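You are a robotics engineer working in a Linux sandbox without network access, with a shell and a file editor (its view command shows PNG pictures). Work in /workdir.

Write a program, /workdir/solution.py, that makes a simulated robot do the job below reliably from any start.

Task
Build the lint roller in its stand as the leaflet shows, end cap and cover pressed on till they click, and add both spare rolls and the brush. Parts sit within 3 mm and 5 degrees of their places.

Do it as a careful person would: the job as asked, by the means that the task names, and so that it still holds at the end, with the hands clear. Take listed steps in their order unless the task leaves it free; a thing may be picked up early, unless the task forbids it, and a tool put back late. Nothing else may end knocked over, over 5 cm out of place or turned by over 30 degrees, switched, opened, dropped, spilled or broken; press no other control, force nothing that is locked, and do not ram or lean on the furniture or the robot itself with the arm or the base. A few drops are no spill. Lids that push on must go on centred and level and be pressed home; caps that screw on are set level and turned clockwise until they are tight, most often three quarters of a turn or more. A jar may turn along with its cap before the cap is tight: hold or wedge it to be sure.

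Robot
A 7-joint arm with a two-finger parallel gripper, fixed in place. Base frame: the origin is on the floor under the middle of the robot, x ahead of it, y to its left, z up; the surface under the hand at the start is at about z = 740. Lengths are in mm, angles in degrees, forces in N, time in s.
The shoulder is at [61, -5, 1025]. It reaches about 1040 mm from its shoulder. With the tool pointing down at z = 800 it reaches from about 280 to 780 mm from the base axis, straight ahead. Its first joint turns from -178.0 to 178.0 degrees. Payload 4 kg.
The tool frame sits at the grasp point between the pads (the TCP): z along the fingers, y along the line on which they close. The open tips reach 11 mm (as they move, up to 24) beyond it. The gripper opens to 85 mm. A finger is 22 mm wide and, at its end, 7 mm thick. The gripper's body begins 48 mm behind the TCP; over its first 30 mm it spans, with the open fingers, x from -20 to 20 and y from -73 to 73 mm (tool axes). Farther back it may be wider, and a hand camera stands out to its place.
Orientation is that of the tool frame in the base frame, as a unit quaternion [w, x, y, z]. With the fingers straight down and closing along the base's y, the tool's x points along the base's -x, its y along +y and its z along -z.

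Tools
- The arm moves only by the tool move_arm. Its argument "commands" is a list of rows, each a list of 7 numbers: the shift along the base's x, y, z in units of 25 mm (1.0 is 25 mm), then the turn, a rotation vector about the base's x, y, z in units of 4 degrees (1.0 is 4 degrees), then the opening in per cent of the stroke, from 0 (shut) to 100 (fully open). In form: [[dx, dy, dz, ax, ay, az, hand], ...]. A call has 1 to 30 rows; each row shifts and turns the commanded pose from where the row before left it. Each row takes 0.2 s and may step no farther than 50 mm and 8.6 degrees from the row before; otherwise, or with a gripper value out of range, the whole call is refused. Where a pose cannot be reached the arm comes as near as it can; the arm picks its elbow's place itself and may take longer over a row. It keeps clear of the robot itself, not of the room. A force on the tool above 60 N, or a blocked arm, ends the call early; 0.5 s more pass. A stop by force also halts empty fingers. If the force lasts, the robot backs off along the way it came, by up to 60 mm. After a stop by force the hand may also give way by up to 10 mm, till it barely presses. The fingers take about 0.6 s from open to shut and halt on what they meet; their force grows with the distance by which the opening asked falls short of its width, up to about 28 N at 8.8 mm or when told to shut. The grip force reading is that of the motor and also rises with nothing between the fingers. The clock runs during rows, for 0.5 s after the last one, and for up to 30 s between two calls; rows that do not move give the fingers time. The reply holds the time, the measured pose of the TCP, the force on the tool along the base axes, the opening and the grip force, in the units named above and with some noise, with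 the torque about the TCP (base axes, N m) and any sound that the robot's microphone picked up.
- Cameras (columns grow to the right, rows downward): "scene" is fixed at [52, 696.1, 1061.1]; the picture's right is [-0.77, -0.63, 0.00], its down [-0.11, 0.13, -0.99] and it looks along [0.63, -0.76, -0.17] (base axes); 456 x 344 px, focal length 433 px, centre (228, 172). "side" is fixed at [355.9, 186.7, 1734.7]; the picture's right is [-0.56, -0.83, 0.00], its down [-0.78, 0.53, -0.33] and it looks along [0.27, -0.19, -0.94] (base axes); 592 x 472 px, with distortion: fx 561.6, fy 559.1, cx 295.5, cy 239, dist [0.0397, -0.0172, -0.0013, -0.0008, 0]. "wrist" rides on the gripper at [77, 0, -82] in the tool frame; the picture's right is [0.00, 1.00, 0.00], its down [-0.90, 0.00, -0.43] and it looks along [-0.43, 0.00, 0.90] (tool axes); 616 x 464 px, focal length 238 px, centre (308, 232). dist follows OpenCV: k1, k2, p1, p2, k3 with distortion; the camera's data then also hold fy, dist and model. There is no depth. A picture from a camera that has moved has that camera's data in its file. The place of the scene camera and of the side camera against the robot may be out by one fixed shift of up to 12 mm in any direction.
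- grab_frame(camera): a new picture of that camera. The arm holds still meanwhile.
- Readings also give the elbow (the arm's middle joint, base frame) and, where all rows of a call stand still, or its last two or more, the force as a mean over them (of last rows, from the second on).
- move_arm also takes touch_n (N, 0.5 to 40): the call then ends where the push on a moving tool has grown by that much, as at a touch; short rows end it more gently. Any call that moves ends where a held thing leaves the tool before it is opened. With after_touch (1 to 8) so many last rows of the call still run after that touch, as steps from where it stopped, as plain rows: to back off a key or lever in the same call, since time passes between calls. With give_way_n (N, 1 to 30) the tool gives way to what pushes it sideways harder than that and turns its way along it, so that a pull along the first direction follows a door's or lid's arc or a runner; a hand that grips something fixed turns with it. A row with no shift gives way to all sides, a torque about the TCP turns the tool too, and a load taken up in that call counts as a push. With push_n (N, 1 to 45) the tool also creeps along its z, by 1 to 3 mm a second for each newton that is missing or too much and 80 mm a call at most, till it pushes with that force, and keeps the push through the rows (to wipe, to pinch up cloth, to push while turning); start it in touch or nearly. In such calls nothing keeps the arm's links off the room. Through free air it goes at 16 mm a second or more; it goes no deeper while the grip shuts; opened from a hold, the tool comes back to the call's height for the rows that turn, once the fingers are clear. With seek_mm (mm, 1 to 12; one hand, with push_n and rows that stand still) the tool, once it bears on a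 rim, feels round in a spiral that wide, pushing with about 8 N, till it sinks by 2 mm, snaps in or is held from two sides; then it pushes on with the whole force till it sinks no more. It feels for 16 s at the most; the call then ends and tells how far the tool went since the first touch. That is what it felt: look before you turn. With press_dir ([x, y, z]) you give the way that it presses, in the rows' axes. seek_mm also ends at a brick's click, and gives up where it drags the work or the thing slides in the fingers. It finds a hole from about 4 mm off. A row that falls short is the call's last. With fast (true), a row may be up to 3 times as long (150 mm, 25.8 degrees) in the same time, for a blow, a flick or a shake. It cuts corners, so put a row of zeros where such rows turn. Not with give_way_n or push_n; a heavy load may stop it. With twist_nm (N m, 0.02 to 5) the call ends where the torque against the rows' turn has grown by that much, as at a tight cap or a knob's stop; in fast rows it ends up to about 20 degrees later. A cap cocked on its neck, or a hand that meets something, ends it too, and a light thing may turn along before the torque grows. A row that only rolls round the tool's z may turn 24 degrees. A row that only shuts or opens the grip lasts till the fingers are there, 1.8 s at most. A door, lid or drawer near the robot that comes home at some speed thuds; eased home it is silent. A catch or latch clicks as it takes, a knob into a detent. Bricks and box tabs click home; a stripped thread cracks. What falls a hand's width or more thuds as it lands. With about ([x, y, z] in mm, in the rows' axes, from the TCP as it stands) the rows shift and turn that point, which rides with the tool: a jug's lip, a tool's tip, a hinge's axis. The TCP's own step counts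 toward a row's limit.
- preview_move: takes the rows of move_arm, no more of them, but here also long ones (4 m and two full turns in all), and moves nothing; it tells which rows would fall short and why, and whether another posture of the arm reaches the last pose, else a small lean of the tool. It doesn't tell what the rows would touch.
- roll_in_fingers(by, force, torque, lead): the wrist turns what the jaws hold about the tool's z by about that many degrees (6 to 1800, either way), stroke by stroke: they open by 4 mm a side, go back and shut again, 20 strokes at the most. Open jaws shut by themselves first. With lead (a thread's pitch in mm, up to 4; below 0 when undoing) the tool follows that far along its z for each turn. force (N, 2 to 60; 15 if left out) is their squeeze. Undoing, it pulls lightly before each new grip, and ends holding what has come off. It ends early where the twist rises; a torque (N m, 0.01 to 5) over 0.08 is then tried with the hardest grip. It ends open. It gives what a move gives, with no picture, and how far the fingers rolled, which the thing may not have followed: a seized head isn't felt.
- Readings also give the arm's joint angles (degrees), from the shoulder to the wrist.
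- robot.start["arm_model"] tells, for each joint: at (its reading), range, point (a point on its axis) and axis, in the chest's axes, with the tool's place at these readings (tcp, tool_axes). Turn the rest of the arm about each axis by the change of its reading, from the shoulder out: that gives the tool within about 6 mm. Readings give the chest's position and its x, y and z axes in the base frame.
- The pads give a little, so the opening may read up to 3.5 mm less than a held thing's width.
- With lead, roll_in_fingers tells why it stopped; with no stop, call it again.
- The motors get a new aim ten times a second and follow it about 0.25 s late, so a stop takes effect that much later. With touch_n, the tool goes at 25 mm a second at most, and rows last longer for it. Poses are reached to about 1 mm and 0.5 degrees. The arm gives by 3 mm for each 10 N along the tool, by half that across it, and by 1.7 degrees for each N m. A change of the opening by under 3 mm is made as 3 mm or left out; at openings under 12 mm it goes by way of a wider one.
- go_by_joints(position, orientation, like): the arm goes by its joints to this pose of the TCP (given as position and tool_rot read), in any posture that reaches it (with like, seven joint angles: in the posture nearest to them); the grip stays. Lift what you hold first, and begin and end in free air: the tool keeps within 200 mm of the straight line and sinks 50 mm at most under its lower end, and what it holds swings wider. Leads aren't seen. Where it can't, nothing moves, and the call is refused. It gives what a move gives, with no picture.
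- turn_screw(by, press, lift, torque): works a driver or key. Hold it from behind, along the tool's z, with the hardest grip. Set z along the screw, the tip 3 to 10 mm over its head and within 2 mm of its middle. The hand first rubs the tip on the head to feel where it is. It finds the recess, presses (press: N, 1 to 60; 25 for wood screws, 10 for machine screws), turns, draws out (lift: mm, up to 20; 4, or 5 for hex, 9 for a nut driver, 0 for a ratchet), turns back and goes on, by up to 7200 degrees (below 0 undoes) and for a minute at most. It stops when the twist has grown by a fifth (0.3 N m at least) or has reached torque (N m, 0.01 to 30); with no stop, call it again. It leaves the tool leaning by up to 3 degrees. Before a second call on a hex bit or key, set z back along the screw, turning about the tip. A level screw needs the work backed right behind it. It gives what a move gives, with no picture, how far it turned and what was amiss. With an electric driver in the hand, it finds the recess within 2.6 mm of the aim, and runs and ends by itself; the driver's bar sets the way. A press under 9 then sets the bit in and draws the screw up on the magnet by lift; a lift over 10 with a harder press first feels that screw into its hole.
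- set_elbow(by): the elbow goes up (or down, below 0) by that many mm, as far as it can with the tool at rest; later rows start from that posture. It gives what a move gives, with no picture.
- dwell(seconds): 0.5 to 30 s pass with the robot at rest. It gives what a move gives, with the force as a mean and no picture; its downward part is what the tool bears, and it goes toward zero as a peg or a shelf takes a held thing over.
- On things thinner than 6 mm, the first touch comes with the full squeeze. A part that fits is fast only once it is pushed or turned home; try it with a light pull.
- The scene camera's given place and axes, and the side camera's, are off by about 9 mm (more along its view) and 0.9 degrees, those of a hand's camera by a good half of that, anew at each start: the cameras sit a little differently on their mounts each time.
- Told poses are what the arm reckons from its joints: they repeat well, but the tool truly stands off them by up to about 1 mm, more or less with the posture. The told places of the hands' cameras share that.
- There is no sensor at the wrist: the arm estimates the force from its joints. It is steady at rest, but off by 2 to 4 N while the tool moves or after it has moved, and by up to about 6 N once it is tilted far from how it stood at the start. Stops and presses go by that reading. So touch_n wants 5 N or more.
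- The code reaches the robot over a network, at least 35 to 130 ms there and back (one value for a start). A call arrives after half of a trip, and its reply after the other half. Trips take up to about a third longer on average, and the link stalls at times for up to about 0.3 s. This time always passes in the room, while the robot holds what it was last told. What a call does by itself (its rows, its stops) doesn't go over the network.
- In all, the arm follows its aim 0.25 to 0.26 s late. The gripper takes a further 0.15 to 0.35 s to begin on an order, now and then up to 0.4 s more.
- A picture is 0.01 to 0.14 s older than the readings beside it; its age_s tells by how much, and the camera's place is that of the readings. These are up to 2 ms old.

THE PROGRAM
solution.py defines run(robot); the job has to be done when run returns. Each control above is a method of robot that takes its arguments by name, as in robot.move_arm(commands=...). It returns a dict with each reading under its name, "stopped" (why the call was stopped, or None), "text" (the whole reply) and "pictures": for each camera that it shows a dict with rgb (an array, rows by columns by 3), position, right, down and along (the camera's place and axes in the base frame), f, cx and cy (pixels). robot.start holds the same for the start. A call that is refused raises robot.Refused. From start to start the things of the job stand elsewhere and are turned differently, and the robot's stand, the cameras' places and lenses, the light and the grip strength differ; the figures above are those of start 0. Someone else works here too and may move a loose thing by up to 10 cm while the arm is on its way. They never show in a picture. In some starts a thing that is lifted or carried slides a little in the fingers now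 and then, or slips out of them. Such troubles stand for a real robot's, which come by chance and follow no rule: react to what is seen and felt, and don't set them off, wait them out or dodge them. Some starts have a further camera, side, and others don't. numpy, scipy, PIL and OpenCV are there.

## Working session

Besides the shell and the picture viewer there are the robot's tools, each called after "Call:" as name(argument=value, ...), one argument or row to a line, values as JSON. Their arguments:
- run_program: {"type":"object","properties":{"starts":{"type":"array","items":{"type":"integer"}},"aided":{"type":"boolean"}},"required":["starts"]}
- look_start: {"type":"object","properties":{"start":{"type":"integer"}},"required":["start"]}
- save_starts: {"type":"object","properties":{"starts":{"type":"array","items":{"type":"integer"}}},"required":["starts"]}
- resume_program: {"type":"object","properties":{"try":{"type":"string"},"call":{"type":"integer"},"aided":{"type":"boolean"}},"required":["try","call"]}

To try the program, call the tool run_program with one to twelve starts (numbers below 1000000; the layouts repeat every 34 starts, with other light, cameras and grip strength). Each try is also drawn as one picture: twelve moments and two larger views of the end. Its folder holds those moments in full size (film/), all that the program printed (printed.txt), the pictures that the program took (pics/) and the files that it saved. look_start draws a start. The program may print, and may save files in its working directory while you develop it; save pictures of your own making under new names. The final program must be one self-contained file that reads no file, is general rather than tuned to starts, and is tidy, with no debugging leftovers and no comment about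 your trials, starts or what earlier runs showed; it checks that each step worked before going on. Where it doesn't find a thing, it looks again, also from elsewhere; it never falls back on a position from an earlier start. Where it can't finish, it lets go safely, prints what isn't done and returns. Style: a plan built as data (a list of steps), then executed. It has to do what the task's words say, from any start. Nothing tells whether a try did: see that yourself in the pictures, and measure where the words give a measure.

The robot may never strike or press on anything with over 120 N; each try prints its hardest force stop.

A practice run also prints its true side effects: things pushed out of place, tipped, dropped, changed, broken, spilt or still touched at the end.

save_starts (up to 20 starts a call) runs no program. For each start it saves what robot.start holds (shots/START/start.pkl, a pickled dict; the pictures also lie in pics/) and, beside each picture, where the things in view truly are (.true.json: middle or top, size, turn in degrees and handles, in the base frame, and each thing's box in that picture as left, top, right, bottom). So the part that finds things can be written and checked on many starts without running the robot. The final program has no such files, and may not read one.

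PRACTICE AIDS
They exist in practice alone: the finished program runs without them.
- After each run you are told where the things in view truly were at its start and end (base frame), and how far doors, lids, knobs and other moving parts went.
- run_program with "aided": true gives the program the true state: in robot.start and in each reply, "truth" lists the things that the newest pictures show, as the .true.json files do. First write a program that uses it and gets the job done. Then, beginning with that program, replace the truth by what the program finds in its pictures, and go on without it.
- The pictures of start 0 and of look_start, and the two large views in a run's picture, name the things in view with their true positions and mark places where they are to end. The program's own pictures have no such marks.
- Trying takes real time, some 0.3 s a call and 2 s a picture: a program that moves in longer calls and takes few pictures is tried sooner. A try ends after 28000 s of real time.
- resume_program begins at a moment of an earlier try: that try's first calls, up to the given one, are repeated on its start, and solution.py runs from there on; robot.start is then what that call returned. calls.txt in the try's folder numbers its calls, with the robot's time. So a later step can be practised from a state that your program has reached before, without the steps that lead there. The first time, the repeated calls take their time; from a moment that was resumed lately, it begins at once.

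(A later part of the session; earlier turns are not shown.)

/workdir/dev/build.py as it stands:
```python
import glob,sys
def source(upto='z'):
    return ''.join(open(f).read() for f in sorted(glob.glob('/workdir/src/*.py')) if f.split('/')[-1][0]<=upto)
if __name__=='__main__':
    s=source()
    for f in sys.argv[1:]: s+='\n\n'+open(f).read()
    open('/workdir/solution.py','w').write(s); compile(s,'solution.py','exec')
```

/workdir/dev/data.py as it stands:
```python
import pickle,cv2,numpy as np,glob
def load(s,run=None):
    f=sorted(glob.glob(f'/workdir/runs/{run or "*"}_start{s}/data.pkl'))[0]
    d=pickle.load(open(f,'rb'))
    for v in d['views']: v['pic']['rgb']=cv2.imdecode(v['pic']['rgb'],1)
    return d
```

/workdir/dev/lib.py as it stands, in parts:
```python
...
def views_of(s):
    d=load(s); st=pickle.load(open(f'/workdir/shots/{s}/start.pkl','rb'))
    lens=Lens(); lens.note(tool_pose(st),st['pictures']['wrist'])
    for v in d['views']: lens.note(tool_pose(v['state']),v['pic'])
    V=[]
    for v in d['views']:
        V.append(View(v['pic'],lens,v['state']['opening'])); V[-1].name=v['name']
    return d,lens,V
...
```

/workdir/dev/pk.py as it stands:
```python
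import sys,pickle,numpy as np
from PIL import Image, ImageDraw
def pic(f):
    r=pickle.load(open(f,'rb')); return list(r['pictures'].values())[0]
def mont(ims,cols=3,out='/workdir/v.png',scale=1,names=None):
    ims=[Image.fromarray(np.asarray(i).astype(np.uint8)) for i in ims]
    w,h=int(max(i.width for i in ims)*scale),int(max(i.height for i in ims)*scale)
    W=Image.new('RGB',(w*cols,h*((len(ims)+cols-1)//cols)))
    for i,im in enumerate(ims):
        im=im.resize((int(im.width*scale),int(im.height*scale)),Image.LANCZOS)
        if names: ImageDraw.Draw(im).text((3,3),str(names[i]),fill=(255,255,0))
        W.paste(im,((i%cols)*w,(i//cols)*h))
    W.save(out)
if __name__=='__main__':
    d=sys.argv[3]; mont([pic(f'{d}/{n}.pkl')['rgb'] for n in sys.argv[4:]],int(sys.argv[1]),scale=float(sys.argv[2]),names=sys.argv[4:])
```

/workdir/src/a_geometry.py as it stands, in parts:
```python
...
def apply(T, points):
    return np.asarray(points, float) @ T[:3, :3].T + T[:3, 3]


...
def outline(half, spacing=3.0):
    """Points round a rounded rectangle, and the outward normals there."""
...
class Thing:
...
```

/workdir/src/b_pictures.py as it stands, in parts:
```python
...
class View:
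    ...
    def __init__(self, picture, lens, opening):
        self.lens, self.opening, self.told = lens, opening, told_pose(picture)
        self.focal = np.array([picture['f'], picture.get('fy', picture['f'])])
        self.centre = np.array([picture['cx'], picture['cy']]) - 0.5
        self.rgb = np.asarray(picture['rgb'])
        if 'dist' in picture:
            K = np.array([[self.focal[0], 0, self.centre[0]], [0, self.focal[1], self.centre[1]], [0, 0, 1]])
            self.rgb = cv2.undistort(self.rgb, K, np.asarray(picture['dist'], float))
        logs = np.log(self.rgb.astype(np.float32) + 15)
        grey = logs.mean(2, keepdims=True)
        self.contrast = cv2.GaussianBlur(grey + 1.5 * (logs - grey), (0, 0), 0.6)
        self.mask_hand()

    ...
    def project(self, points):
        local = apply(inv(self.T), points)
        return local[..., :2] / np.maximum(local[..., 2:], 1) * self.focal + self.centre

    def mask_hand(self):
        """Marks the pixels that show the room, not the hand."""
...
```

Call:
run_program(
  starts=[1,2,3,4,6,7,9,11,13,15,16,19],
  aided=true,
)

```text
start 1: the program ran to its end; ended at 246 s after 164 calls; force stops 0; side effects: none; picture: runs/013_start1/film.png
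truly, at the start (base frame, mm): roller stand middle [586.0, -28.0, 767.0], turned -87.0 degrees; roller handle middle [693.0, 89.0, 825.0], turned -161.0 degrees; spool middle [548.0, 171.0, 781.0], turned -19.0 degrees; sticky roll middle [537.0, -308.0, 780.0], turned -126.0 degrees; sticky roll middle [687.0, -56.0, 780.0], turned 11.0 degrees; sticky roll middle [727.0, -203.0, 780.0], turned 162.0 degrees; clothes brush middle [619.0, -283.0, 795.0], turned -165.0 degrees; end cap middle [748.0, 285.0, 748.0], turned 10.0 degrees; roller cover middle [576.0, 329.0, 767.0], turned 29.0 degrees; leaflet middle [881.0, -9.0, 873.0], turned -92.0 degrees; handle block middle [690.0, 200.0, 755.0], turned -90.0 degrees
truly, at the end (base frame, mm): roller stand middle [586.0, -28.0, 767.0], turned -87.0 degrees; roller handle middle [693.0, 89.0, 825.0], turned -161.0 degrees; spool middle [551.0, 171.0, 781.0], turned -22.0 degrees; sticky roll middle [537.0, -308.0, 780.0], turned -126.0 degrees; sticky roll middle [687.0, -56.0, 780.0], turned 11.0 degrees; sticky roll middle [727.0, -203.0, 780.0], turned 162.0 degrees; clothes brush middle [619.0, -283.0, 795.0], turned -165.0 degrees; end cap middle [748.0, 285.0, 748.0], turned 10.0 degrees; roller cover middle [576.0, 329.0, 767.0], turned 29.0 degrees; handle block middle [690.0, 200.0, 755.0], turned -90.0 degrees; sock peg middle [527.0, 453.0, 779.0], turned -90.0 degrees; sock peg middle [583.0, 453.0, 779.0], turned -90.0 degrees; airer post middle [700.0, 445.0, 847.0], turned -90.0 degrees; post block middle [700.0, 445.0, 760.0], turned -90.0 degrees; sock peg middle [527.0, 505.0, 779.0], turned -90.0 degrees; sock peg middle [583.0, 505.0, 779.0], turned -90.0 degrees

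start 2: the program ran to its end; ended at 259 s after 164 calls; force stops 0; side effects: none; picture: runs/013_start2/film.png
truly, at the start (base frame, mm): roller stand middle [645.0, -13.0, 767.0], turned -88.0 degrees; roller handle middle [545.0, 102.0, 825.0], turned 9.0 degrees; spool middle [549.0, 180.0, 781.0], turned -173.0 degrees; sticky roll middle [542.0, 5.0, 780.0], turned -29.0 degrees; sticky roll middle [532.0, -96.0, 780.0], turned 54.0 degrees; sticky roll middle [664.0, -231.0, 780.0], turned 58.0 degrees; clothes brush middle [501.0, -203.0, 795.0], turned -71.0 degrees; end cap middle [741.0, 60.0, 748.0], turned 26.0 degrees; roller cover middle [751.0, 313.0, 767.0], turned -138.0 degrees; sock peg middle [527.0, 453.0, 779.0], turned -90.0 degrees; sock peg middle [527.0, 505.0, 779.0], turned -90.0 degrees; sock peg middle [583.0, 453.0, 779.0], turned -90.0 degrees; sock peg middle [583.0, 505.0, 779.0], turned -90.0 degrees; sock peg middle [527.0, 557.0, 779.0], turned -90.0 degrees; peg block middle [555.0, 505.0, 758.0], turned -90.0 degrees; sock peg middle [583.0, 557.0, 779.0], turned -90.0 degrees
truly, at the end (base frame, mm): roller stand middle [645.0, -13.0, 767.0], turned -88.0 degrees; roller handle middle [543.0, 110.0, 825.0], turned 10.0 degrees; spool middle [552.0, 180.0, 781.0], turned -175.0 degrees; sticky roll middle [542.0, 5.0, 780.0], turned -29.0 degrees; sticky roll middle [532.0, -96.0, 780.0], turned 54.0 degrees; sticky roll middle [664.0, -231.0, 780.0], turned 58.0 degrees; clothes brush middle [501.0, -203.0, 795.0], turned -71.0 degrees; end cap middle [741.0, 60.0, 748.0], turned 26.0 degrees; roller cover middle [751.0, 313.0, 767.0], turned -138.0 degrees; handle block middle [690.0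, 200.0, 755.0], turned -90.0 degrees; sock peg middle [527.0, 453.0, 779.0], turned -90.0 degrees; sock peg middle [583.0, 453.0, 779.0], turned -90.0 degrees; airer post middle [700.0, 445.0, 847.0], turned -90.0 degrees; post block middle [700.0, 445.0, 760.0], turned -90.0 degrees; sock peg middle [527.0, 505.0, 779.0], turned -90.0 degrees; sock peg middle [583.0, 505.0, 779.0], turned -90.0 degrees

start 3: the program ran to its end; ended at 233 s after 164 calls; force stops 0; side effects: none; picture: runs/013_start3/film.png
truly, at the start (base frame, mm): roller stand middle [708.0, -211.0, 767.0], turned -99.0 degrees; roller handle middle [651.0, 92.0, 825.0], turned 57.0 degrees; spool middle [565.0, 31.0, 781.0], turned 109.0 degrees; sticky roll middle [530.0, -126.0, 780.0], turned -169.0 degrees; sticky roll middle [636.0, -398.0, 780.0], turned -7.0 degrees; sticky roll middle [600.0, -150.0, 780.0], turned 169.0 degrees; clothes brush middle [601.0, -238.0, 795.0], turned -53.0 degrees; end cap middle [626.0, -12.0, 748.0], turned 81.0 degrees; roller cover middle [738.0, 201.0, 767.0], turned 162.0 degrees
truly, at the end (base frame, mm): roller stand middle [708.0, -211.0, 767.0], turned -99.0 degrees; roller handle middle [651.0, 92.0, 825.0], turned 57.0 degrees; spool middle [566.0, 31.0, 781.0], turned 108.0 degrees; sticky roll middle [530.0, -126.0, 780.0], turned -169.0 degrees; sticky roll middle [636.0, -398.0, 780.0], turned -7.0 degrees; sticky roll middle [600.0, -150.0, 780.0], turned 169.0 degrees; clothes brush middle [601.0, -238.0, 795.0], turned -53.0 degrees; end cap middle [626.0, -12.0, 748.0], turned 81.0 degrees; roller cover middle [738.0, 201.0, 767.0], turned 162.0 degrees; handle block middle [740.0, 50.0, 755.0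], turned -90.0 degrees; sock peg middle [577.0, 303.0, 779.0], turned -90.0 degrees; sock peg middle [633.0, 303.0, 779.0], turned -90.0 degrees; airer post middle [750.0, 295.0, 847.0], turned -90.0 degrees; sock peg middle [577.0, 355.0, 779.0], turned -90.0 degrees; sock peg middle [633.0, 355.0, 779.0], turned -90.0 degrees; post block middle [750.0, 295.0, 760.0], turned -90.0 degrees

start 4: the program ran to its end; ended at 238 s after 164 calls; force stops 0; side effects: none; picture: runs/013_start4/film.png
truly, at the start (base frame, mm): roller stand middle [650.0, -60.0, 767.0], turned -90.0 degrees; roller handle middle [533.0, -126.0, 825.0], turned -155.0 degrees; spool middle [600.0, 134.0, 781.0], turned -105.0 degrees; sticky roll middle [553.0, -342.0, 780.0], turned 9.0 degrees; sticky roll middle [746.0, -150.0, 780.0], turned 101.0 degrees; sticky roll middle [752.0, -84.0, 780.0], turned 87.0 degrees; clothes brush middle [677.0, -264.0, 795.0], turned -104.0 degrees; end cap middle [569.0, -260.0, 748.0], turned -118.0 degrees; roller cover middle [555.0, 208.0, 767.0], turned 0.0 degrees
truly, at the end (base frame, mm): roller stand middle [650.0, -60.0, 767.0], turned -90.0 degrees; roller handle middle [533.0, -126.0, 825.0], turned -155.0 degrees; spool middle [604.0, 138.0, 781.0], turned -104.0 degrees; sticky roll middle [553.0, -342.0, 780.0], turned 9.0 degrees; sticky roll middle [746.0, -150.0, 780.0], turned 101.0 degrees; sticky roll middle [752.0, -84.0, 780.0], turned 87.0 degrees; clothes brush middle [677.0, -264.0, 795.0], turned -104.0 degrees; end cap middle [569.0, -260.0, 748.0], turned -118.0 degrees; roller cover middle [555.0, 208.0, 767.0], turned 0.0 degrees; handle block middle [690.0, 150.0, 755.0],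 turned -90.0 degrees; airer post middle [700.0, 395.0, 847.0], turned -90.0 degrees; sock peg middle [583.0, 403.0, 779.0], turned -90.0 degrees; sock peg middle [527.0, 403.0, 779.0], turned -90.0 degrees; post block middle [700.0, 395.0, 760.0], turned -90.0 degrees; sock peg middle [583.0, 455.0, 779.0], turned -90.0 degrees; sock peg middle [527.0, 455.0, 779.0], turned -90.0 degrees

start 6: the program ran to its end; ended at 53 s after 35 calls; force stops 0; side effects: none; picture: runs/013_start6/film.png
truly, at the start (base frame, mm): roller stand middle [629.0, -51.0, 767.0], turned 172.0 degrees; roller handle middle [589.0, 74.0, 825.0], turned -150.0 degrees; spool middle [553.0, 265.0, 781.0], turned 134.0 degrees; sticky roll middle [605.0, -251.0, 780.0], turned -122.0 degrees; sticky roll middle [739.0, -181.0, 780.0], turned -176.0 degrees; sticky roll middle [524.0, -285.0, 780.0], turned 129.0 degrees; clothes brush middle [558.0, -178.0, 795.0], turned 58.0 degrees; end cap middle [699.0, 61.0, 748.0], turned 101.0 degrees; roller cover middle [654.0, 341.0, 767.0], turned 49.0 degrees
truly, at the end (base frame, mm): roller stand middle [629.0, -51.0, 767.0], turned 172.0 degrees; roller handle middle [589.0, 74.0, 825.0], turned -150.0 degrees; spool middle [629.0, 252.0, 755.0], turned -92.0 degrees; sticky roll middle [605.0, -251.0, 780.0], turned -122.0 degrees; sticky roll middle [739.0, -181.0, 780.0], turned -176.0 degrees; sticky roll middle [524.0, -285.0, 780.0], turned 129.0 degrees; clothes brush middle [558.0, -178.0, 795.0], turned 58.0 degrees; end cap middle [699.0, 61.0, 748.0], turned 101.0 degrees; roller cover middle [680.0, 322.0, 767.0], turned -41.0 degrees; handle block middle [690.0, 200.0, 755.0], turned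 -90.0 degrees; airer post middle [700.0, 445.0, 847.0], turned -90.0 degrees; sock peg middle [583.0, 453.0, 779.0], turned -90.0 degrees; sock peg middle [527.0, 453.0, 779.0], turned -90.0 degrees; post block middle [700.0, 445.0, 760.0], turned -90.0 degrees; sock peg middle [583.0, 505.0, 779.0], turned -90.0 degrees; sock peg middle [527.0, 505.0, 779.0], turned -90.0 degrees

start 7: the program ran to its end; ended at 241 s after 164 calls; force stops 0; side effects: none; picture: runs/013_start7/film.png
truly, at the start (base frame, mm): roller stand middle [650.0, 40.0, 767.0], turned -90.0 degrees; roller handle middle [513.0, 38.0, 825.0], turned -20.0 degrees; spool middle [607.0, 273.0, 781.0], turned -60.0 degrees; sticky roll middle [546.0, -49.0, 780.0], turned 37.0 degrees; sticky roll middle [850.0, -159.0, 780.0], turned 100.0 degrees; sticky roll middle [731.0, -148.0, 780.0], turned -153.0 degrees; clothes brush middle [604.0, -258.0, 795.0], turned -65.0 degrees; end cap middle [551.0, 120.0, 748.0], turned -52.0 degrees; roller cover middle [674.0, 358.0, 767.0], turned -10.0 degrees; handle block middle [690.0, 250.0, 755.0], turned -90.0 degrees
truly, at the end (base frame, mm): roller stand middle [650.0, 40.0, 767.0], turned -90.0 degrees; roller handle middle [513.0, 38.0, 825.0], turned -20.0 degrees; spool middle [611.0, 271.0, 781.0], turned -59.0 degrees; sticky roll middle [546.0, -49.0, 780.0], turned 37.0 degrees; sticky roll middle [850.0, -159.0, 780.0], turned 100.0 degrees; sticky roll middle [731.0, -148.0, 780.0], turned -153.0 degrees; clothes brush middle [604.0, -258.0, 795.0], turned -65.0 degrees; end cap middle [551.0, 120.0, 748.0], turned -52.0 degrees; roller cover middle [674.0, 358.0, 767.0], turned -10.0 degrees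; handle block middle [690.0, 250.0, 755.0], turned -90.0 degrees; airer post middle [700.0, 495.0, 847.0], turned -90.0 degrees; sock peg middle [583.0, 503.0, 779.0], turned -90.0 degrees; sock peg middle [527.0, 503.0, 779.0], turned -90.0 degrees; post block middle [700.0, 495.0, 760.0], turned -90.0 degrees; sock peg middle [583.0, 555.0, 779.0], turned -90.0 degrees; sock peg middle [527.0, 555.0, 779.0], turned -90.0 degrees

start 9: the program ran to its end; ended at 241 s after 164 calls; force stops 0; side effects: none; picture: runs/013_start9/film.png
truly, at the start (base frame, mm): roller stand middle [650.0, 40.0, 767.0], turned -90.0 degrees; roller handle middle [714.0, 358.0, 825.0], turned 11.0 degrees; spool middle [547.0, 79.0, 781.0], turned -20.0 degrees; sticky roll middle [557.0, 0.0, 780.0], turned 50.0 degrees; sticky roll middle [568.0, -168.0, 780.0], turned -80.0 degrees; sticky roll middle [681.0, -253.0, 780.0], turned -92.0 degrees; clothes brush middle [544.0, -84.0, 795.0], turned 56.0 degrees; end cap middle [752.0, 133.0, 748.0], turned 93.0 degrees; roller cover middle [595.0, 330.0, 767.0], turned 90.0 degrees; handle block middle [690.0, 250.0, 755.0], turned -90.0 degrees; leaflet middle [892.0, 40.0, 873.0], turned -91.0 degrees
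truly, at the end (base frame, mm): roller stand middle [650.0, 40.0, 767.0], turned -90.0 degrees; roller handle middle [714.0, 358.0, 825.0], turned 11.0 degrees; spool middle [550.0, 78.0, 781.0], turned -20.0 degrees; sticky roll middle [557.0, 0.0, 780.0], turned 50.0 degrees; sticky roll middle [568.0, -168.0, 780.0], turned -80.0 degrees; sticky roll middle [681.0, -253.0, 780.0], turned -92.0 degrees; clothes brush middle [544.0, -84.0, 795.0], turned 56.0 degrees; end cap middle [752.0, 133.0, 748.0], turned 93.0 degrees; roller cover middle [595.0, 330.0, 767.0], turned 90.0 degrees; handle block middle [690.0, 250.0, 755.0], turned -90.0 degrees; leaflet middle [892.0, 40.0, 873.0], turned -91.0 degrees

start 11: the program ran to its end; ended at 225 s after 164 calls; force stops 0; side effects: none; picture: runs/013_start11/film.png
truly, at the start (base frame, mm): roller stand middle [663.0, 8.0, 767.0], turned -98.0 degrees; roller handle middle [533.0, -107.0, 825.0], turned 38.0 degrees; spool middle [519.0, -19.0, 781.0], turned -148.0 degrees; sticky roll middle [541.0, -250.0, 780.0], turned 98.0 degrees; sticky roll middle [829.0, -288.0, 780.0], turned 130.0 degrees; sticky roll middle [679.0, -282.0, 780.0], turned -6.0 degrees; clothes brush middle [710.0, -199.0, 795.0], turned -118.0 degrees; end cap middle [536.0, 201.0, 748.0], turned 56.0 degrees; roller cover middle [632.0, 315.0, 767.0], turned -27.0 degrees; handle block middle [690.0, 200.0, 755.0], turned -90.0 degrees; sock peg middle [527.0, 453.0, 779.0], turned -90.0 degrees; sock peg middle [583.0, 453.0, 779.0], turned -90.0 degrees; airer post middle [700.0, 445.0, 847.0], turned -90.0 degrees; leaflet middle [861.0, -8.0, 873.0], turned -89.0 degrees; sock peg middle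 [527.0, 505.0, 779.0], turned -90.0 degrees; post block middle [700.0, 445.0, 760.0], turned -90.0 degrees
truly, at the end (base frame, mm): roller stand middle [663.0, 8.0, 767.0], turned -98.0 degrees; roller handle middle [533.0, -107.0, 825.0], turned 38.0 degrees; spool middle [523.0, -19.0, 781.0], turned -147.0 degrees; sticky roll middle [541.0, -250.0, 780.0], turned 98.0 degrees; sticky roll middle [829.0, -288.0, 780.0], turned 130.0 degrees; sticky roll middle [679.0, -282.0, 780.0], turned -6.0 degrees; clothes brush middle [710.0, -199.0, 795.0], turned -118.0 degrees; end cap middle [536.0, 201.0, 748.0], turned 56.0 degrees; roller cover middle [632.0, 315.0, 767.0], turned -27.0 degrees; handle block middle [690.0, 200.0, 755.0], turned -90.0 degrees; leaflet middle [861.0, -8.0, 873.0], turned -89.0 degrees

start 13: the program ran to its end; ended at 237 s after 164 calls; force stops 0; side effects: none; picture: runs/013_start13/film.png
truly, at the start (base frame, mm): roller stand middle [765.0, -127.0, 767.0], turned -85.0 degrees; roller handle middle [722.0, 85.0, 825.0], turned 38.0 degrees; spool middle [640.0, 140.0, 781.0], turned 40.0 degrees; sticky roll middle [639.0, -231.0, 780.0], turned 98.0 degrees; sticky roll middle [616.0, -106.0, 780.0], turned 174.0 degrees; sticky roll middle [694.0, -324.0, 780.0], turned 98.0 degrees; clothes brush middle [602.0, 74.0, 795.0], turned -86.0 degrees; end cap middle [644.0, -8.0, 748.0], turned 73.0 degrees; roller cover middle [781.0, 212.0, 767.0], turned 140.0 degrees; sock peg middle [627.0, 353.0, 779.0], turned -90.0 degrees; sock peg middle [683.0, 353.0, 779.0], turned -90.0 degrees; sock peg middle [627.0, 405.0, 779.0], turned -90.0 degrees
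truly, at the end (base frame, mm): roller stand middle [765.0, -127.0, 767.0], turned -85.0 degrees; roller handle middle [722.0, 85.0, 825.0], turned 38.0 degrees; spool middle [639.0, 147.0, 781.0], turned 33.0 degrees; sticky roll middle [639.0, -231.0, 780.0], turned 98.0 degrees; sticky roll middle [616.0, -106.0, 780.0], turned 174.0 degrees; sticky roll middle [694.0, -324.0, 780.0], turned 98.0 degrees; clothes brush middle [602.0, 74.0, 795.0], turned -86.0 degrees; end cap middle [644.0, -8.0, 748.0], turned 73.0 degrees; roller cover middle [781.0, 212.0, 767.0], turned 140.0 degrees; handle block middle [790.0, 100.0, 755.0], turned -90.0 degrees; sock peg middle [627.0, 353.0, 779.0], turned -90.0 degrees; sock peg middle [683.0, 353.0, 779.0], turned -90.0 degrees; airer post middle [800.0, 345.0, 847.0], turned -90.0 degrees; sock peg middle [627.0, 405.0, 779.0], turned -90.0 degrees; sock peg middle [683.0, 405.0, 779.0], turned -90.0 degrees; post block middle [800.0, 345.0, 760.0], turned -90.0 degrees

start 15: the program ran to its end; ended at 241 s after 164 calls; force stops 0; side effects: none; picture: runs/013_start15/film.png
truly, at the start (base frame, mm): roller stand middle [639.0, 6.0, 767.0], turned 89.0 degrees; roller handle middle [525.0, 292.0, 825.0], turned 69.0 degrees; spool middle [622.0, 198.0, 781.0], turned 170.0 degrees; sticky roll middle [533.0, -54.0, 780.0], turned 0.0 degrees; sticky roll middle [501.0, -186.0, 780.0], turned 131.0 degrees; sticky roll middle [735.0, -236.0, 780.0], turned 175.0 degrees; clothes brush middle [718.0, -31.0, 795.0], turned 11.0 degrees; end cap middle [532.0, 20.0, 748.0], turned -49.0 degrees; roller cover middle [737.0, 119.0, 767.0], turned 61.0 degrees; handle block middle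 [690.0, 200.0, 755.0], turned -90.0 degrees
truly, at the end (base frame, mm): roller stand middle [639.0, 6.0, 767.0], turned 89.0 degrees; roller handle middle [525.0, 292.0, 825.0], turned 69.0 degrees; spool middle [627.0, 194.0, 781.0], turned 169.0 degrees; sticky roll middle [533.0, -54.0, 780.0], turned 0.0 degrees; sticky roll middle [501.0, -186.0, 780.0], turned 131.0 degrees; sticky roll middle [735.0, -236.0, 780.0], turned 175.0 degrees; clothes brush middle [718.0, -31.0, 795.0], turned 11.0 degrees; end cap middle [532.0, 20.0, 748.0], turned -49.0 degrees; roller cover middle [737.0, 119.0, 767.0], turned 61.0 degrees; handle block middle [690.0, 200.0, 755.0], turned -90.0 degrees; airer post middle [700.0, 445.0, 847.0], turned -90.0 degrees; sock peg middle [583.0, 453.0, 779.0], turned -90.0 degrees; sock peg middle [527.0, 453.0, 779.0], turned -90.0 degrees; post block middle [700.0, 445.0, 760.0], turned -90.0 degrees; leaflet middle [887.0, -10.0, 873.0], turned -90.0 degrees; sock peg middle [583.0, 505.0, 779.0], turned -90.0 degrees

start 16: the program ran to its end; ended at 238 s after 164 calls; force stops 0; side effects: none; picture: runs/013_start16/film.png
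truly, at the start (base frame, mm): roller stand middle [600.0, 140.0, 767.0], turned -90.0 degrees; roller handle middle [592.0, 510.0, 825.0], turned -90.0 degrees; spool middle [513.0, 297.0, 781.0], turned 58.0 degrees; sticky roll middle [513.0, -125.0, 780.0], turned 135.0 degrees; sticky roll middle [800.0, -142.0, 780.0], turned -19.0 degrees; sticky roll middle [687.0, 9.0, 780.0], turned -67.0 degrees; clothes brush middle [429.0, 172.0, 795.0], turned -122.0 degrees; end cap middle [494.0, 417.0, 748.0], turned 162.0 degrees; roller cover middle [510.0, 87.0, 767.0], turned -103.0 degrees; handle block middle [640.0, 350.0, 755.0], turned -90.0 degrees
truly, at the end (base frame, mm): roller stand middle [600.0, 140.0, 767.0], turned -90.0 degrees; roller handle middle [592.0, 510.0, 825.0], turned -90.0 degrees; spool middle [517.0, 298.0, 781.0], turned 49.0 degrees; sticky roll middle [513.0, -125.0, 780.0], turned 135.0 degrees; sticky roll middle [800.0, -142.0, 780.0], turned -19.0 degrees; sticky roll middle [687.0, 9.0, 780.0], turned -67.0 degrees; clothes brush middle [429.0, 172.0, 795.0], turned -122.0 degrees; end cap middle [494.0, 417.0, 748.0], turned 162.0 degrees; roller cover middle [510.0, 87.0, 767.0], turned -103.0 degrees; handle block middle [640.0, 350.0, 755.0], turned -90.0 degrees; airer post middle [650.0, 595.0, 847.0], turned -90.0 degrees; sock peg middle [533.0, 603.0, 779.0], turned -90.0 degrees; sock peg middle [477.0, 603.0, 779.0], turned -90.0 degrees; leaflet middle [841.0, 134.0, 873.0], turned -89.0 degrees; post block middle [650.0, 595.0, 760.0], turned -90.0 degrees; sock peg middle [533.0, 655.0, 779.0], turned -90.0 degrees

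start 19: the program ran to its end; ended at 239 s after 164 calls; force stops 0; side effects: none; picture: runs/013_start19/film.png
truly, at the start (base frame, mm): roller stand middle [627.0, -56.0, 767.0], turned -84.0 degrees; roller handle middle [787.0, 239.0, 825.0], turned -13.0 degrees; spool middle [512.0, -41.0, 781.0], turned 38.0 degrees; sticky roll middle [727.0, -168.0, 780.0], turned 167.0 degrees; sticky roll middle [524.0, -285.0, 780.0], turned 154.0 degrees; sticky roll middle [657.0, -251.0, 780.0], turned 155.0 degrees; clothes brush middle [733.0, -306.0, 795.0], turned 85.0 degrees; end cap middle [571.0, 148.0, 748.0], turned -132.0 degrees; roller cover middle [653.0, 271.0, 767.0], turned 24.0 degrees; handle block middle [690.0, 150.0, 755.0], turned -90.0 degrees
truly, at the end (base frame, mm): roller stand middle [627.0, -56.0, 767.0], turned -84.0 degrees; roller handle middle [787.0, 239.0, 825.0], turned -13.0 degrees; spool middle [516.0, -43.0, 781.0], turned 40.0 degrees; sticky roll middle [727.0, -168.0, 780.0], turned 167.0 degrees; sticky roll middle [524.0, -285.0, 780.0], turned 154.0 degrees; sticky roll middle [657.0, -251.0, 780.0], turned 155.0 degrees; clothes brush middle [733.0, -306.0, 795.0], turned 85.0 degrees; end cap middle [571.0, 148.0, 748.0], turned -132.0 degrees; roller cover middle [653.0, 271.0, 767.0], turned 24.0 degrees; handle block middle [690.0, 150.0, 755.0], turned -90.0 degrees; leaflet middle [874.0, -75.0, 873.0], turned -92.0 degrees
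```

```bash
cd /workdir && for d in runs/013_start*; do echo $d; grep -v "changed by as much" $d/log.txt | sed 's/, 0)/)/g; s/, /,/g' | cut -c1-250; done
```

```text
runs/013_start1
0 38.7 [([0,0,-26]),([0,0,-26]),([1,0,-26]),([0,0,-26]),([0,0,-26])] ([548.0,171.0,781.0])
1 67.4 [([0,0,-26]),([0,0,-26]),([0,0,-26]),([0,0,-26]),([0,0,-26])] ([548.0,171.0,781.0])
2 96.0 [([1,0,-26]),([1,0,-26]),([2,0,-25]),([1,1,-26]),([0,0,-25])] ([549.0,171.0,781.0])
3 126.8 [([0,0,-26]),([0,0,-26]),([0,0,-26]),([1,0,-25]),([0,0,-26])] ([550.0,171.0,781.0])
4 158.1 [([0,0,-25]),([0,0,-26]),([0,0,-26]),([0,0,-25]),([0,0,-26])] ([551.0,171.0,781.0])
5 189.2 [([0,0,-25]),([0,0,-25]),([0,0,-26]),([0,0,-25]),([0,0,-26])] ([551.0,171.0,781.0])
6 218.2 [([0,0,-25]),([0,0,-26]),([0,0,-25]),([0,0,-26]),([0,0,-25])] ([551.0,171.0,781.0])
7 246.1 [([-1,0,-26]),([0,0,-26]),([0,0,-26]),([0,0,-26]),([-1,0,-26])] ([551.0,171.0,781.0])
runs/013_start11
0 36.3 [([0,0,-25]),([0,0,-26]),([0,0,-26]),([0,0,-25]),([0,0,-25])] ([520.0,-19.0,781.0])
1 63.2 [([0,0,-25]),([0,0,-25]),([0,0,-26]),([0,0,-26]),([0,0,-26])] ([520.0,-19.0,781.0])
2 90.0 [([0,0,-26]),([0,0,-25]),([0,0,-26]),([0,0,-26]),([0,0,-26])] ([520.0,-19.0,781.0])
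3 117.0 [([0,0,-26]),([0,0,-26]),([0,0,-26]),([0,0,-26]),([1,0,-26])] ([521.0,-19.0,781.0])
4 143.3 [([0,0,-26]),([0,0,-26]),([0,0,-26]),([1,0,-26]),([1,0,-26])] ([521.0,-19.0,781.0])
5 169.9 [([0,0,-26]),([0,0,-26]),([0,0,-26]),([1,0,-25]),([0,0,-26])] ([522.0,-19.0,781.0])
6 196.2 [([0,0,-26]),([-1,0,-26]),([0,0,-26]),([0,0,-26]),([-1,1,-26])] ([522.0,-19.0,781.0])
7 224.6 [([0,0,-25]),([0,0,-25]),([0,0,-25]),([0,0,-25]),([0,0,-26])] ([523.0,-19.0,781.0])
runs/013_start13
0 36.0 [([0,1,-25]),([0,2,-25]),([1,1,-25]),([1,1,-25]),([0,1,-26])] ([640.0,141.0,781.0])
1 64.8 [([0,1,-26]),([1,1,-26]),([0,1,-26]),([1,2,-26]),([1,1,-26])] ([641.0,142.0,781.0])
2 91.8 [([0,1,-26]),([0,1,-26]),([0,1,-26]),([0,2,-26],1),([0,1,-26])] ([641.0,143.0,781.0])
3 118.9 [([-1,1,-26]),([0,1,-26]),([0,1,-26]),([0,1,-26]),([0,0,-26])] ([640.0,144.0,781.0])
4 148.0 [([0,1,-25]),([-1,1,-26]),([0,1,-26]),([0,1,-25]),([0,1,-25])] ([640.0,145.0,781.0])
5 176.9 [([0,1,-26]),([0,1,-26]),([0,1,-26]),([0,1,-26]),([0,0,-26])] ([640.0,146.0,781.0])
6 206.7 [([0,1,-26]),([0,1,-26]),([-1,1,-26]),([0,0,-27]),([0,0,-26])] ([640.0,146.0,781.0])
7 236.8 [([0,1,-26]),([-1,1,-26]),([0,1,-26]),([0,1,-26]),([-1,1,-25])] ([639.0,147.0,781.0])
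runs/013_start15
0 39.8 [([0,0,-26]),([0,0,-26]),([1,-1,-26]),([0,-1,-26]),([1,-1,-25])] ([622.0,198.0,781.0])
1 70.1 [([1,0,-25]),([0,0,-26]),([1,-1,-25]),([1,-1,-25]),([1,0,-26])] ([623.0,198.0,781.0])
2 99.4 [([0,-1,-26]),([0,0,-26]),([1,-1,-26]),([1,-1,-25]),([1,-1,-26])] ([624.0,197.0,781.0])
3 126.7 [([0,-1,-26]),([1,0,-26]),([0,-1,-26]),([0,-1,-25]),([0,0,-26])] ([624.0,197.0,781.0])
4 155.6 [([0,-1,-26]),([1,0,-26]),([1,-1,-26]),([1,-1,-26]),([1,-1,-26])] ([625.0,196.0,781.0])
5 183.1 [([0,-1,-26]),([1,0,-26]),([0,-1,-26]),([0,0,-26]),([0,-2,-26])] ([625.0,195.0,781.0])
6 212.6 [([2,0,-26]),([1,0,-25]),([1,-1,-26]),([2,0,-26]),([1,0,-26])] ([626.0,195.0,781.0])
7 241.2 [([0,0,-25]),([0,0,-25]),([1,0,-26]),([1,-1,-25],1),([1,-1,-25])] ([627.0,194.0,781.0])
runs/013_start16
0 37.9 [([0,0,-26]),([0,0,-26],1),([0,0,-26],1),([-1,0,-25],1),([0,-1,-26],1)] ([513.0,297.0,781.0])
1 66.3 [([0,0,-25]),([1,1,-24]),([0,0,-26]),([0,0,-26]),([0,0,-25])] ([513.0,297.0,781.0])
2 95.2 [([0,0,-26]),([0,1,-26]),([0,0,-25]),([0,-1,-26]),([0,1,-26])] ([514.0,297.0,781.0])
3 123.4 [([0,0,-26]),([0,0,-26]),([0,0,-26]),([0,1,-25]),([0,0,-26])] ([514.0,297.0,781.0])
4 152.2 [([0,0,-26]),([0,0,-25]),([1,0,-25]),([0,0,-26]),([1,1,-26])] ([515.0,297.0,781.0])
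5 180.9 [([0,0,-25]),([0,0,-25]),([0,0,-26]),([0,0,-25]),([-1,-1,-23],3)] ([516.0,297.0,781.0])
6 209.2 [([0,0,-26]),([0,0,-26]),([0,0,-26]),([0,0,-26]),([0,0,-25])] ([516.0,297.0,781.0])
7 237.8 [([0,0,-26]),([1,1,-26]),([0,0,-26]),([1,0,-26]),([0,1,-26])] ([517.0,298.0,781.0])
runs/013_start19
0 39.8 [([0,0,-25]),([0,0,-25]),([0,-1,-25]),([1,0,-24],1),([0,0,-25])] ([512.0,-42.0,781.0])
1 68.3 [([0,0,-25]),([0,0,-25]),([0,-1,-25]),([-1,0,-25]),([0,-1,-25])] ([512.0,-43.0,781.0])
2 96.8 [([0,0,-26]),([0,0,-26]),([0,0,-26]),([1,-1,-26]),([0,0,-26])] ([513.0,-43.0,781.0])
3 125.6 [([0,0,-26]),([0,0,-26]),([1,0,-26]),([0,0,-25]),([0,0,-25])] ([513.0,-43.0,781.0])
4 153.6 [([1,0,-26]),([1,0,-26]),([1,0,-25]),([0,-1,-26]),([1,-1,-26])] ([514.0,-43.0,781.0])
5 182.3 [([0,0,-26]),([0,0,-26]),([0,-1,-26]),([0,0,-26]),([0,0,-26])] ([515.0,-43.0,781.0])
6 210.6 [([0,0,-26]),([0,0,-26]),([0,0,-26]),([0,0,-26]),([0,-1,-26])] ([515.0,-43.0,781.0])
7 239.2 [([0,0,-26]),([0,0,-25]),([0,0,-25]),([0,0,-24]),([0,0,-25])] ([516.0,-43.0,781.0])
runs/013_start2
0 39.0 [([0,0,-25]),([-1,-1,-26]),([0,0,-26]),([-1,0,-26]),([0,-1,-26])] ([549.0,180.0,781.0])
1 69.8 [([0,0,-25]),([0,0,-25]),([0,0,-25]),([0,0,-25]),([0,-1,-25])] ([549.0,180.0,781.0])
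2 101.4 [([0,0,-26]),([0,0,-26]),([1,0,-26]),([0,0,-26]),([0,0,-26])] ([550.0,180.0,781.0])
  MOVED roller handle [544.0,106.0,825.0] [545.0,102.0,825.0] 113.1
3 132.1 [([0,0,-25]),([0,0,-24]),([0,0,-25]),([0,0,-24]),([-1,0,-25],1)] ([551.0,180.0,781.0])
  MOVED roller handle [543.0,107.0,825.0] [545.0,102.0,825.0] 144.5
  MOVED roller handle [544.0,105.0,825.0] [543.0,108.0,825.0] 150.7
4 164.3 [([0,0,-26]),([0,0,-26]),([1,0,-26]),([-1,-2,-26]),([0,0,-26])] ([551.0,180.0,781.0])
  MOVED roller handle [543.0,108.0,825.0] [535.0,100.0,826.0] 176.7
  MOVED roller handle [537.0,103.0,826.0] [543.0,109.0,825.0] 183.1
5 197.5 [([0,0,-26]),([0,0,-26]),([-2,0,-25],3),([-1,0,-25],3),([-2,0,-25],3)] ([552.0,180.0,781.0])
  MOVED roller handle [543.0,109.0,825.0] [531.0,105.0,826.0] 209.9
  MOVED roller handle [534.0,106.0,826.0] [543.0,109.0,825.0] 215.2
6 227.5 [([0,0,-26]),([0,0,-26]),([-1,0,-26]),([0,0,-26]),([-1,-1,-25],2)] ([552.0,180.0,781.0])
  MOVED roller handle [543.0,110.0,825.0] [531.0,105.0,826.0] 239.9
  MOVED roller handle [534.0,107.0,826.0] [543.0,110.0,825.0] 245.7
7 258.4 [([-1,0,-26]),([0,0,-26]),([0,0,-26]),([0,0,-25]),([0,0,-26])] ([552.0,180.0,781.0])
runs/013_start3
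0 37.8 [([0,0,-26]),([0,0,-26]),([0,0,-26]),([-1,0,-25]),([-1,0,-25])] ([565.0,31.0,781.0])
1 66.4 [([-1,0,-26]),([0,0,-26]),([0,0,-26]),([0,0,-26]),([-1,0,-25])] ([565.0,31.0,781.0])
2 93.7 [([0,0,-26]),([-1,0,-26]),([0,0,-26]),([0,0,-26]),([0,0,-26])] ([565.0,31.0,781.0])
3 121.7 [([0,0,-25]),([0,0,-26]),([0,0,-25]),([0,0,-25]),([0,0,-25])] ([565.0,31.0,781.0])
4 149.8 [([0,1,-25]),([0,1,-25]),([0,0,-26]),([0,0,-25]),([0,0,-25])] ([565.0,30.0,781.0])
5 177.3 [([0,0,-26]),([0,0,-25]),([1,0,-25]),([0,0,-26]),([0,0,-25])] ([566.0,30.0,781.0])
6 205.1 [([0,1,-25]),([0,1,-26]),([0,0,-26]),([0,0,-25]),([-1,1,-26])] ([566.0,31.0,781.0])
7 233.1 [([0,0,-26]),([0,0,-26]),([0,0,-26]),([-1,1,-26]),([0,-1,-25])] ([566.0,31.0,781.0])
runs/013_start4
0 38.7 [([0,0,-26]),([-1,0,-26]),([0,0,-25]),([0,1,-26]),([1,0,-25])] ([600.0,135.0,781.0])
1 67.4 [([0,0,-26]),([0,0,-26]),([0,0,-26]),([0,0,-26]),([0,0,-26])] ([600.0,135.0,781.0])
2 95.1 [([0,0,-26]),([0,0,-26]),([1,0,-26]),([1,0,-26]),([0,1,-26])] ([601.0,135.0,781.0])
3 123.1 [([0,0,-26]),([1,0,-26]),([1,1,-26]),([0,0,-26]),([0,0,-26])] ([602.0,135.0,781.0])
4 151.2 [([0,0,-26]),([0,0,-26]),([1,0,-25]),([0,1,-26]),([0,0,-25])] ([602.0,136.0,781.0])
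5 180.3 [([0,0,-26]),([0,0,-25]),([0,0,-26]),([0,0,-26]),([0,1,-26])] ([603.0,137.0,781.0])
6 208.7 [([0,0,-26]),([-1,0,-25]),([0,0,-25]),([0,0,-26]),([0,0,-26])] ([603.0,137.0,781.0])
7 237.4 [([0,0,-25]),([1,1,-25]),([1,0,-26]),([1,1,-25]),([0,0,-25])] ([604.0,138.0,781.0])
runs/013_start6
   go t 26.6 stopped in row 4: the held thing left the tool; the commanded pose is now the measured one None op 0.0 [552.6 264.7 915.3]
0 29.7 [([0,0,-26]),([0,0,-26]),([1,0,-134])] ([554.0,265.0,781.0])
   go t 46.7 stopped in row 8: the held thing left the tool; the commanded pose is now the measured one thud op 0.0 [ 553.7  264.6 1046.2]
  MOVED roller cover [654.0,341.0,767.0] [666.0,333.0,767.0] 46.7
  MOVED roller cover [666.0,333.0,767.0] [680.0,322.0,767.0] 49.8
1 49.8 [([0,0,-26]),([0,0,-26]),([75,-13,-289],89)] ([629.0,252.0,755.0],90)
lost {'name': 'spool','centre': [629.0,252.0,755.0],'size': [30.0,30.0,82.0],'yaw': -92.0,'tilt': 90,'foot_top_z': [733.0,776.0]}
runs/013_start7
0 37.9 [([0,-1,-26]),([0,-1,-26]),([0,0,-26]),([-1,0,-26]),([1,-1,-26])] ([607.0,273.0,781.0])
1 65.8 [([0,0,-26]),([1,0,-26]),([0,0,-26]),([0,0,-26]),([0,0,-25])] ([608.0,273.0,781.0])
2 95.8 [([0,-1,-26]),([0,0,-26]),([0,0,-26]),([0,0,-26]),([0,0,-25])] ([609.0,273.0,781.0])
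3 124.0 [([0,-1,-25]),([0,0,-25]),([0,-1,-26]),([0,0,-25]),([0,0,-25])] ([609.0,273.0,781.0])
4 152.3 [([1,0,-24]),([0,0,-24]),([0,0,-25]),([0,-1,-24]),([1,0,-25])] ([610.0,273.0,781.0])
5 181.8 [([0,-1,-26]),([0,0,-26]),([-1,-1,-27]),([0,-1,-27]),([-1,0,-26])] ([610.0,272.0,781.0])
6 212.3 [([1,-1,-26]),([1,0,-26]),([0,0,-26]),([0,-1,-26]),([0,0,-26])] ([611.0,272.0,781.0])
7 241.4 [([0,0,-26]),([0,0,-26]),([0,-1,-26]),([-1,0,-26]),([0,0,-26])] ([611.0,271.0,781.0])
runs/013_start9
0 37.6 [([0,0,-26]),([0,0,-26]),([0,0,-26]),([1,-1,-26]),([1,0,-26])] ([548.0,79.0,781.0])
1 67.5 [([0,0,-26]),([0,0,-26]),([0,0,-26]),([0,0,-26]),([0,0,-26])] ([549.0,79.0,781.0])
2 96.3 [([0,0,-25]),([0,0,-25]),([0,0,-25]),([0,0,-24]),([0,0,-25])] ([549.0,79.0,781.0])
3 124.7 [([0,0,-26]),([0,0,-26]),([0,0,-26]),([1,0,-26]),([0,0,-26])] ([549.0,80.0,781.0])
4 153.4 [([0,0,-26]),([0,0,-26]),([0,0,-26]),([0,0,-26]),([0,0,-25])] ([549.0,79.0,781.0])
5 182.9 [([1,0,-26]),([0,-1,-25]),([0,0,-26]),([0,-1,-26]),([0,-1,-26])] ([550.0,79.0,781.0])
6 213.4 [([0,0,-26]),([0,0,-26]),([0,0,-26]),([0,0,-26]),([0,0,-26])] ([550.0,79.0,781.0])
7 241.3 [([-1,0,-26]),([-1,0,-26]),([-1,0,-26]),([-2,0,-26]),([-1,-1,-26])] ([550.0,78.0,781.0])
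```

```bash
cd /workdir
cd dev && cat > col.py <<'EOF'
from lib import *
def silhouette(v,t):
    m=np.zeros(v.room.shape,np.uint8)
    for s in t.shape:
        P=outline(s.half)[0]+[s.x,0]; P=np.vstack([np.c_[P,np.full(len(P),z)] for z in (s.z0,s.z1)])
        cv2.fillConvexPoly(m,cv2.convexHull(np.clip(v.project(apply(t.T,P)),-3000,3000).round().astype(np.int32)),1)
    return m
def setup(s):
    d,lens,V=views_of(s); e,th=pickle.load(open(f'/workdir/dev/ba{s}.pkl','rb')); lens.error=e
    for v in V: v.mask_hand()
    return d,lens,V,[Thing(*t) for t in th]
if __name__=='__main__':
    cols=dict(table=(0,255,0),stand=(160,160,160),spool=(255,255,255),roll=(255,255,0),handle=(0,200,255),cap=(0,120,200),cover=(255,0,255),brush=(255,0,0))
    ims=[]
    for s in range(12):
        d,lens,V,th=setup(s); S={k:[] for k in cols}
        for v in V[1:10]:
            f=cv2.GaussianBlur(v.rgb.astype(np.float32),(0,0),1); L=np.log(f+6); F=np.dstack([L[...,0]-L[...,1],L[...,2]-L[...,1],L[...,1]])
            ms=[silhouette(v,t) for t in th]; tot=sum(ms)
            for t,m in zip(th,ms): S[t.kind].append(F[(cv2.erode(m*(tot==1).astype(np.uint8),np.ones((5,5)))&v.room)>0])
            ring=cv2.dilate((tot>0).astype(np.uint8),np.ones((25,25)))-cv2.dilate((tot>0).astype(np.uint8),np.ones((7,7)))
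            S['table'].append(F[(ring&v.room)>0])
        S={k:np.vstack(x) for k,x in S.items()}; t0=np.median(S['table'],0)
        print(s,t0,{k:(np.median(x,0)-t0).round(2).tolist() for k,x in S.items() if k!='table'})
        im=np.zeros((400,480,3),np.uint8); rng=np.random.default_rng(0)
        for k,x in S.items():
            x=x[rng.integers(len(x),size=2500)]-t0; u=(x[:,0]*200+280).astype(int).clip(0,479); w=(200-x[:,1]*400).astype(int).clip(0,399); im[w,u]=cols[k]
        ims.append(im)
    mont(ims,4)
EOF
python3 col.py | sed 's/np.float32//g'
```

```text
0 [-0.11 -0.2   4.49] {'stand': [0.17000000178813934, 0.07000000029802322, 0.0], 'spool': [0.12999999523162842, 0.09000000357627869, 0.3799999952316284], 'roll': [0.2199999988079071, -0.2199999988079071, -0.25], 'handle': [-0.7099999785423279, 0.10999999940395355, 0.2800000011920929], 'cap': [-0.699999988079071, 0.07000000029802322, -0.33000001311302185], 'cover': [-0.03999999910593033, 0.10000000149011612, 0.4000000059604645], 'brush': [0.1899999976158142, 0.10000000149011612, -1.059999942779541]}
1 [-0.17 -0.17  4.45] {'stand': [0.18000000715255737, 0.09000000357627869, 0.41999998688697815], 'spool': [0.15000000596046448, 0.10999999940395355, 0.5400000214576721], 'roll': [0.23000000417232513, -0.23000000417232513, -0.1899999976158142], 'handle': [-0.7300000190734863, 0.07999999821186066, -0.09000000357627869], 'cap': [-0.6899999976158142, 0.07999999821186066, 0.029999999329447746], 'cover': [-0.05999999865889549, 0.07999999821186066, 0.44999998807907104], 'brush': [0.14000000059604645, 0.07000000029802322, -1.0700000524520874]}
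2 [-0.07 -0.3   4.26] {'stand': [0.18000000715255737, 0.07999999821186066, 0.3199999928474426], 'spool': [0.10999999940395355, 0.15000000596046448, 0.8899999856948853], 'roll': [0.23000000417232513, -0.20000000298023224, 0.09000000357627869], 'handle': [-0.7200000286102295, 0.11999999731779099, 0.23000000417232513], 'cap': [-0.6700000166893005, 0.09000000357627869, 0.07000000029802322], 'cover': [-0.009999999776482582, 0.05999999865889549, 0.12999999523162842], 'brush': [0.20000000298023224, 0.09000000357627869, -0.9700000286102295]}
3 [-0.09 -0.27  4.58] {'stand': [0.1899999976158142, 0.029999999329447746, -0.07000000029802322], 'spool': [0.10999999940395355, 0.10999999940395355, 0.5299999713897705], 'roll': [0.23000000417232513, -0.20999999344348907, -0.0], 'handle': [-0.7400000095367432, 0.10999999940395355, 0.1599999964237213], 'cap': [-0.7099999785423279, 0.14000000059604645, 0.41999998688697815], 'cover': [-0.019999999552965164, 0.07000000029802322, 0.05000000074505806], 'brush': [0.15000000596046448, 0.09000000357627869, -0.8999999761581421]}
4 [-0.12 -0.25  4.44] {'stand': [0.17000000178813934, 0.05999999865889549, 0.27000001072883606], 'spool': [0.15000000596046448, 0.11999999731779099, 0.699999988079071], 'roll': [0.23000000417232513, -0.23999999463558197, -0.05999999865889549], 'handle': [-0.6700000166893005, 0.10999999940395355, 0.1899999976158142], 'cap': [-0.5600000023841858, 0.05999999865889549, -0.029999999329447746], 'cover': [-0.05000000074505806, 0.10000000149011612, 0.5400000214576721], 'brush': [0.14000000059604645, 0.07000000029802322, -0.9300000071525574]}
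5 [-0.16 -0.17  4.62] {'stand': [0.18000000715255737, 0.07000000029802322, 0.14000000059604645], 'spool': [0.12999999523162842, 0.07999999821186066, 0.46000000834465027], 'roll': [0.2199999988079071, -0.20999999344348907, -0.20999999344348907], 'handle': [-0.7200000286102295, 0.07000000029802322, -0.3499999940395355], 'cap': [-0.6800000071525574, 0.12999999523162842, 0.699999988079071], 'cover': [-0.03999999910593033, 0.09000000357627869, 0.5699999928474426], 'brush': [0.17000000178813934, 0.14000000059604645, -0.49000000953674316]}
6 [-0.1  -0.19  4.39] {'stand': [0.17000000178813934, 0.07999999821186066, 0.28999999165534973], 'spool': [0.10999999940395355, 0.10999999940395355, 0.6700000166893005], 'roll': [0.2199999988079071, -0.23999999463558197, -0.20999999344348907], 'handle': [-0.7400000095367432, 0.11999999731779099, 0.3499999940395355], 'cap': [-0.6299999952316284, 0.07000000029802322, -0.15000000596046448], 'cover': [-0.05000000074505806, 0.07999999821186066, 0.4099999964237213], 'brush': [0.14000000059604645, 0.05999999865889549, -1.0199999809265137]}
7 [-0.19 -0.17  4.51] {'stand': [0.18000000715255737, 0.07000000029802322, 0.23999999463558197], 'spool': [0.14000000059604645, 0.07999999821186066, 0.3400000035762787], 'roll': [0.23000000417232513, -0.20999999344348907, -0.09000000357627869], 'handle': [-0.7099999785423279, 0.10999999940395355, 0.20000000298023224], 'cap': [-0.7099999785423279, 0.12999999523162842, 0.5600000023841858], 'cover': [-0.05000000074505806, 0.07000000029802322, 0.20999999344348907], 'brush': [0.14000000059604645, 0.12999999523162842, -0.9200000166893005]}
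8 [-0.14 -0.21  4.26] {'stand': [0.17000000178813934, 0.09000000357627869, 0.3700000047683716], 'spool': [0.10000000149011612, 0.0, 0.3100000023841858], 'roll': [0.2199999988079071, -0.23999999463558197, -0.03999999910593033], 'handle': [-0.6899999976158142, 0.15000000596046448, 0.6200000047683716], 'cap': [-0.6600000262260437, 0.07999999821186066, 0.029999999329447746], 'cover': [-0.009999999776482582, 0.05000000074505806, 0.019999999552965164], 'brush': [0.17000000178813934, 0.10000000149011612, -0.9800000190734863]}
9 [-0.2  -0.22  4.46] {'stand': [0.18000000715255737, 0.07999999821186066, 0.3400000035762787], 'spool': [0.15000000596046448, 0.10999999940395355, 0.5400000214576721], 'roll': [0.23999999463558197, -0.20999999344348907, 0.019999999552965164], 'handle': [-0.7200000286102295, 0.09000000357627869, 0.009999999776482582], 'cap': [-0.6800000071525574, 0.09000000357627869, 0.09000000357627869], 'cover': [-0.03999999910593033, 0.10000000149011612, 0.4300000071525574], 'brush': [0.15000000596046448, 0.03999999910593033, -0.949999988079071]}
10 [-0.18 -0.2   4.36] {'stand': [0.1899999976158142, 0.07000000029802322, 0.1899999976158142], 'spool': [0.1599999964237213, 0.10000000149011612, 0.47999998927116394], 'roll': [0.23999999463558197, -0.20000000298023224, 0.009999999776482582], 'handle': [-0.7099999785423279, 0.15000000596046448, 0.4000000059604645], 'cap': [-0.6899999976158142, 0.14000000059604645, 0.5], 'cover': [-0.03999999910593033, 0.07999999821186066, 0.20999999344348907], 'brush': [0.14000000059604645, 0.10000000149011612, -0.8799999952316284]}
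11 [-0.13 -0.22  4.41] {'stand': [0.17000000178813934, 0.07999999821186066, 0.3400000035762787], 'spool': [0.12999999523162842, 0.07999999821186066, 0.36000001430511475], 'roll': [0.2199999988079071, -0.20000000298023224, 0.029999999329447746], 'handle': [-0.6399999856948853, 0.09000000357627869, -0.05999999865889549], 'cap': [-0.5799999833106995, 0.15000000596046448, 0.7400000095367432], 'cover': [-0.05999999865889549, 0.09000000357627869, 0.44999998807907104], 'brush': [0.1599999964237213, 0.05000000074505806, -1.1299999952316284]}
```

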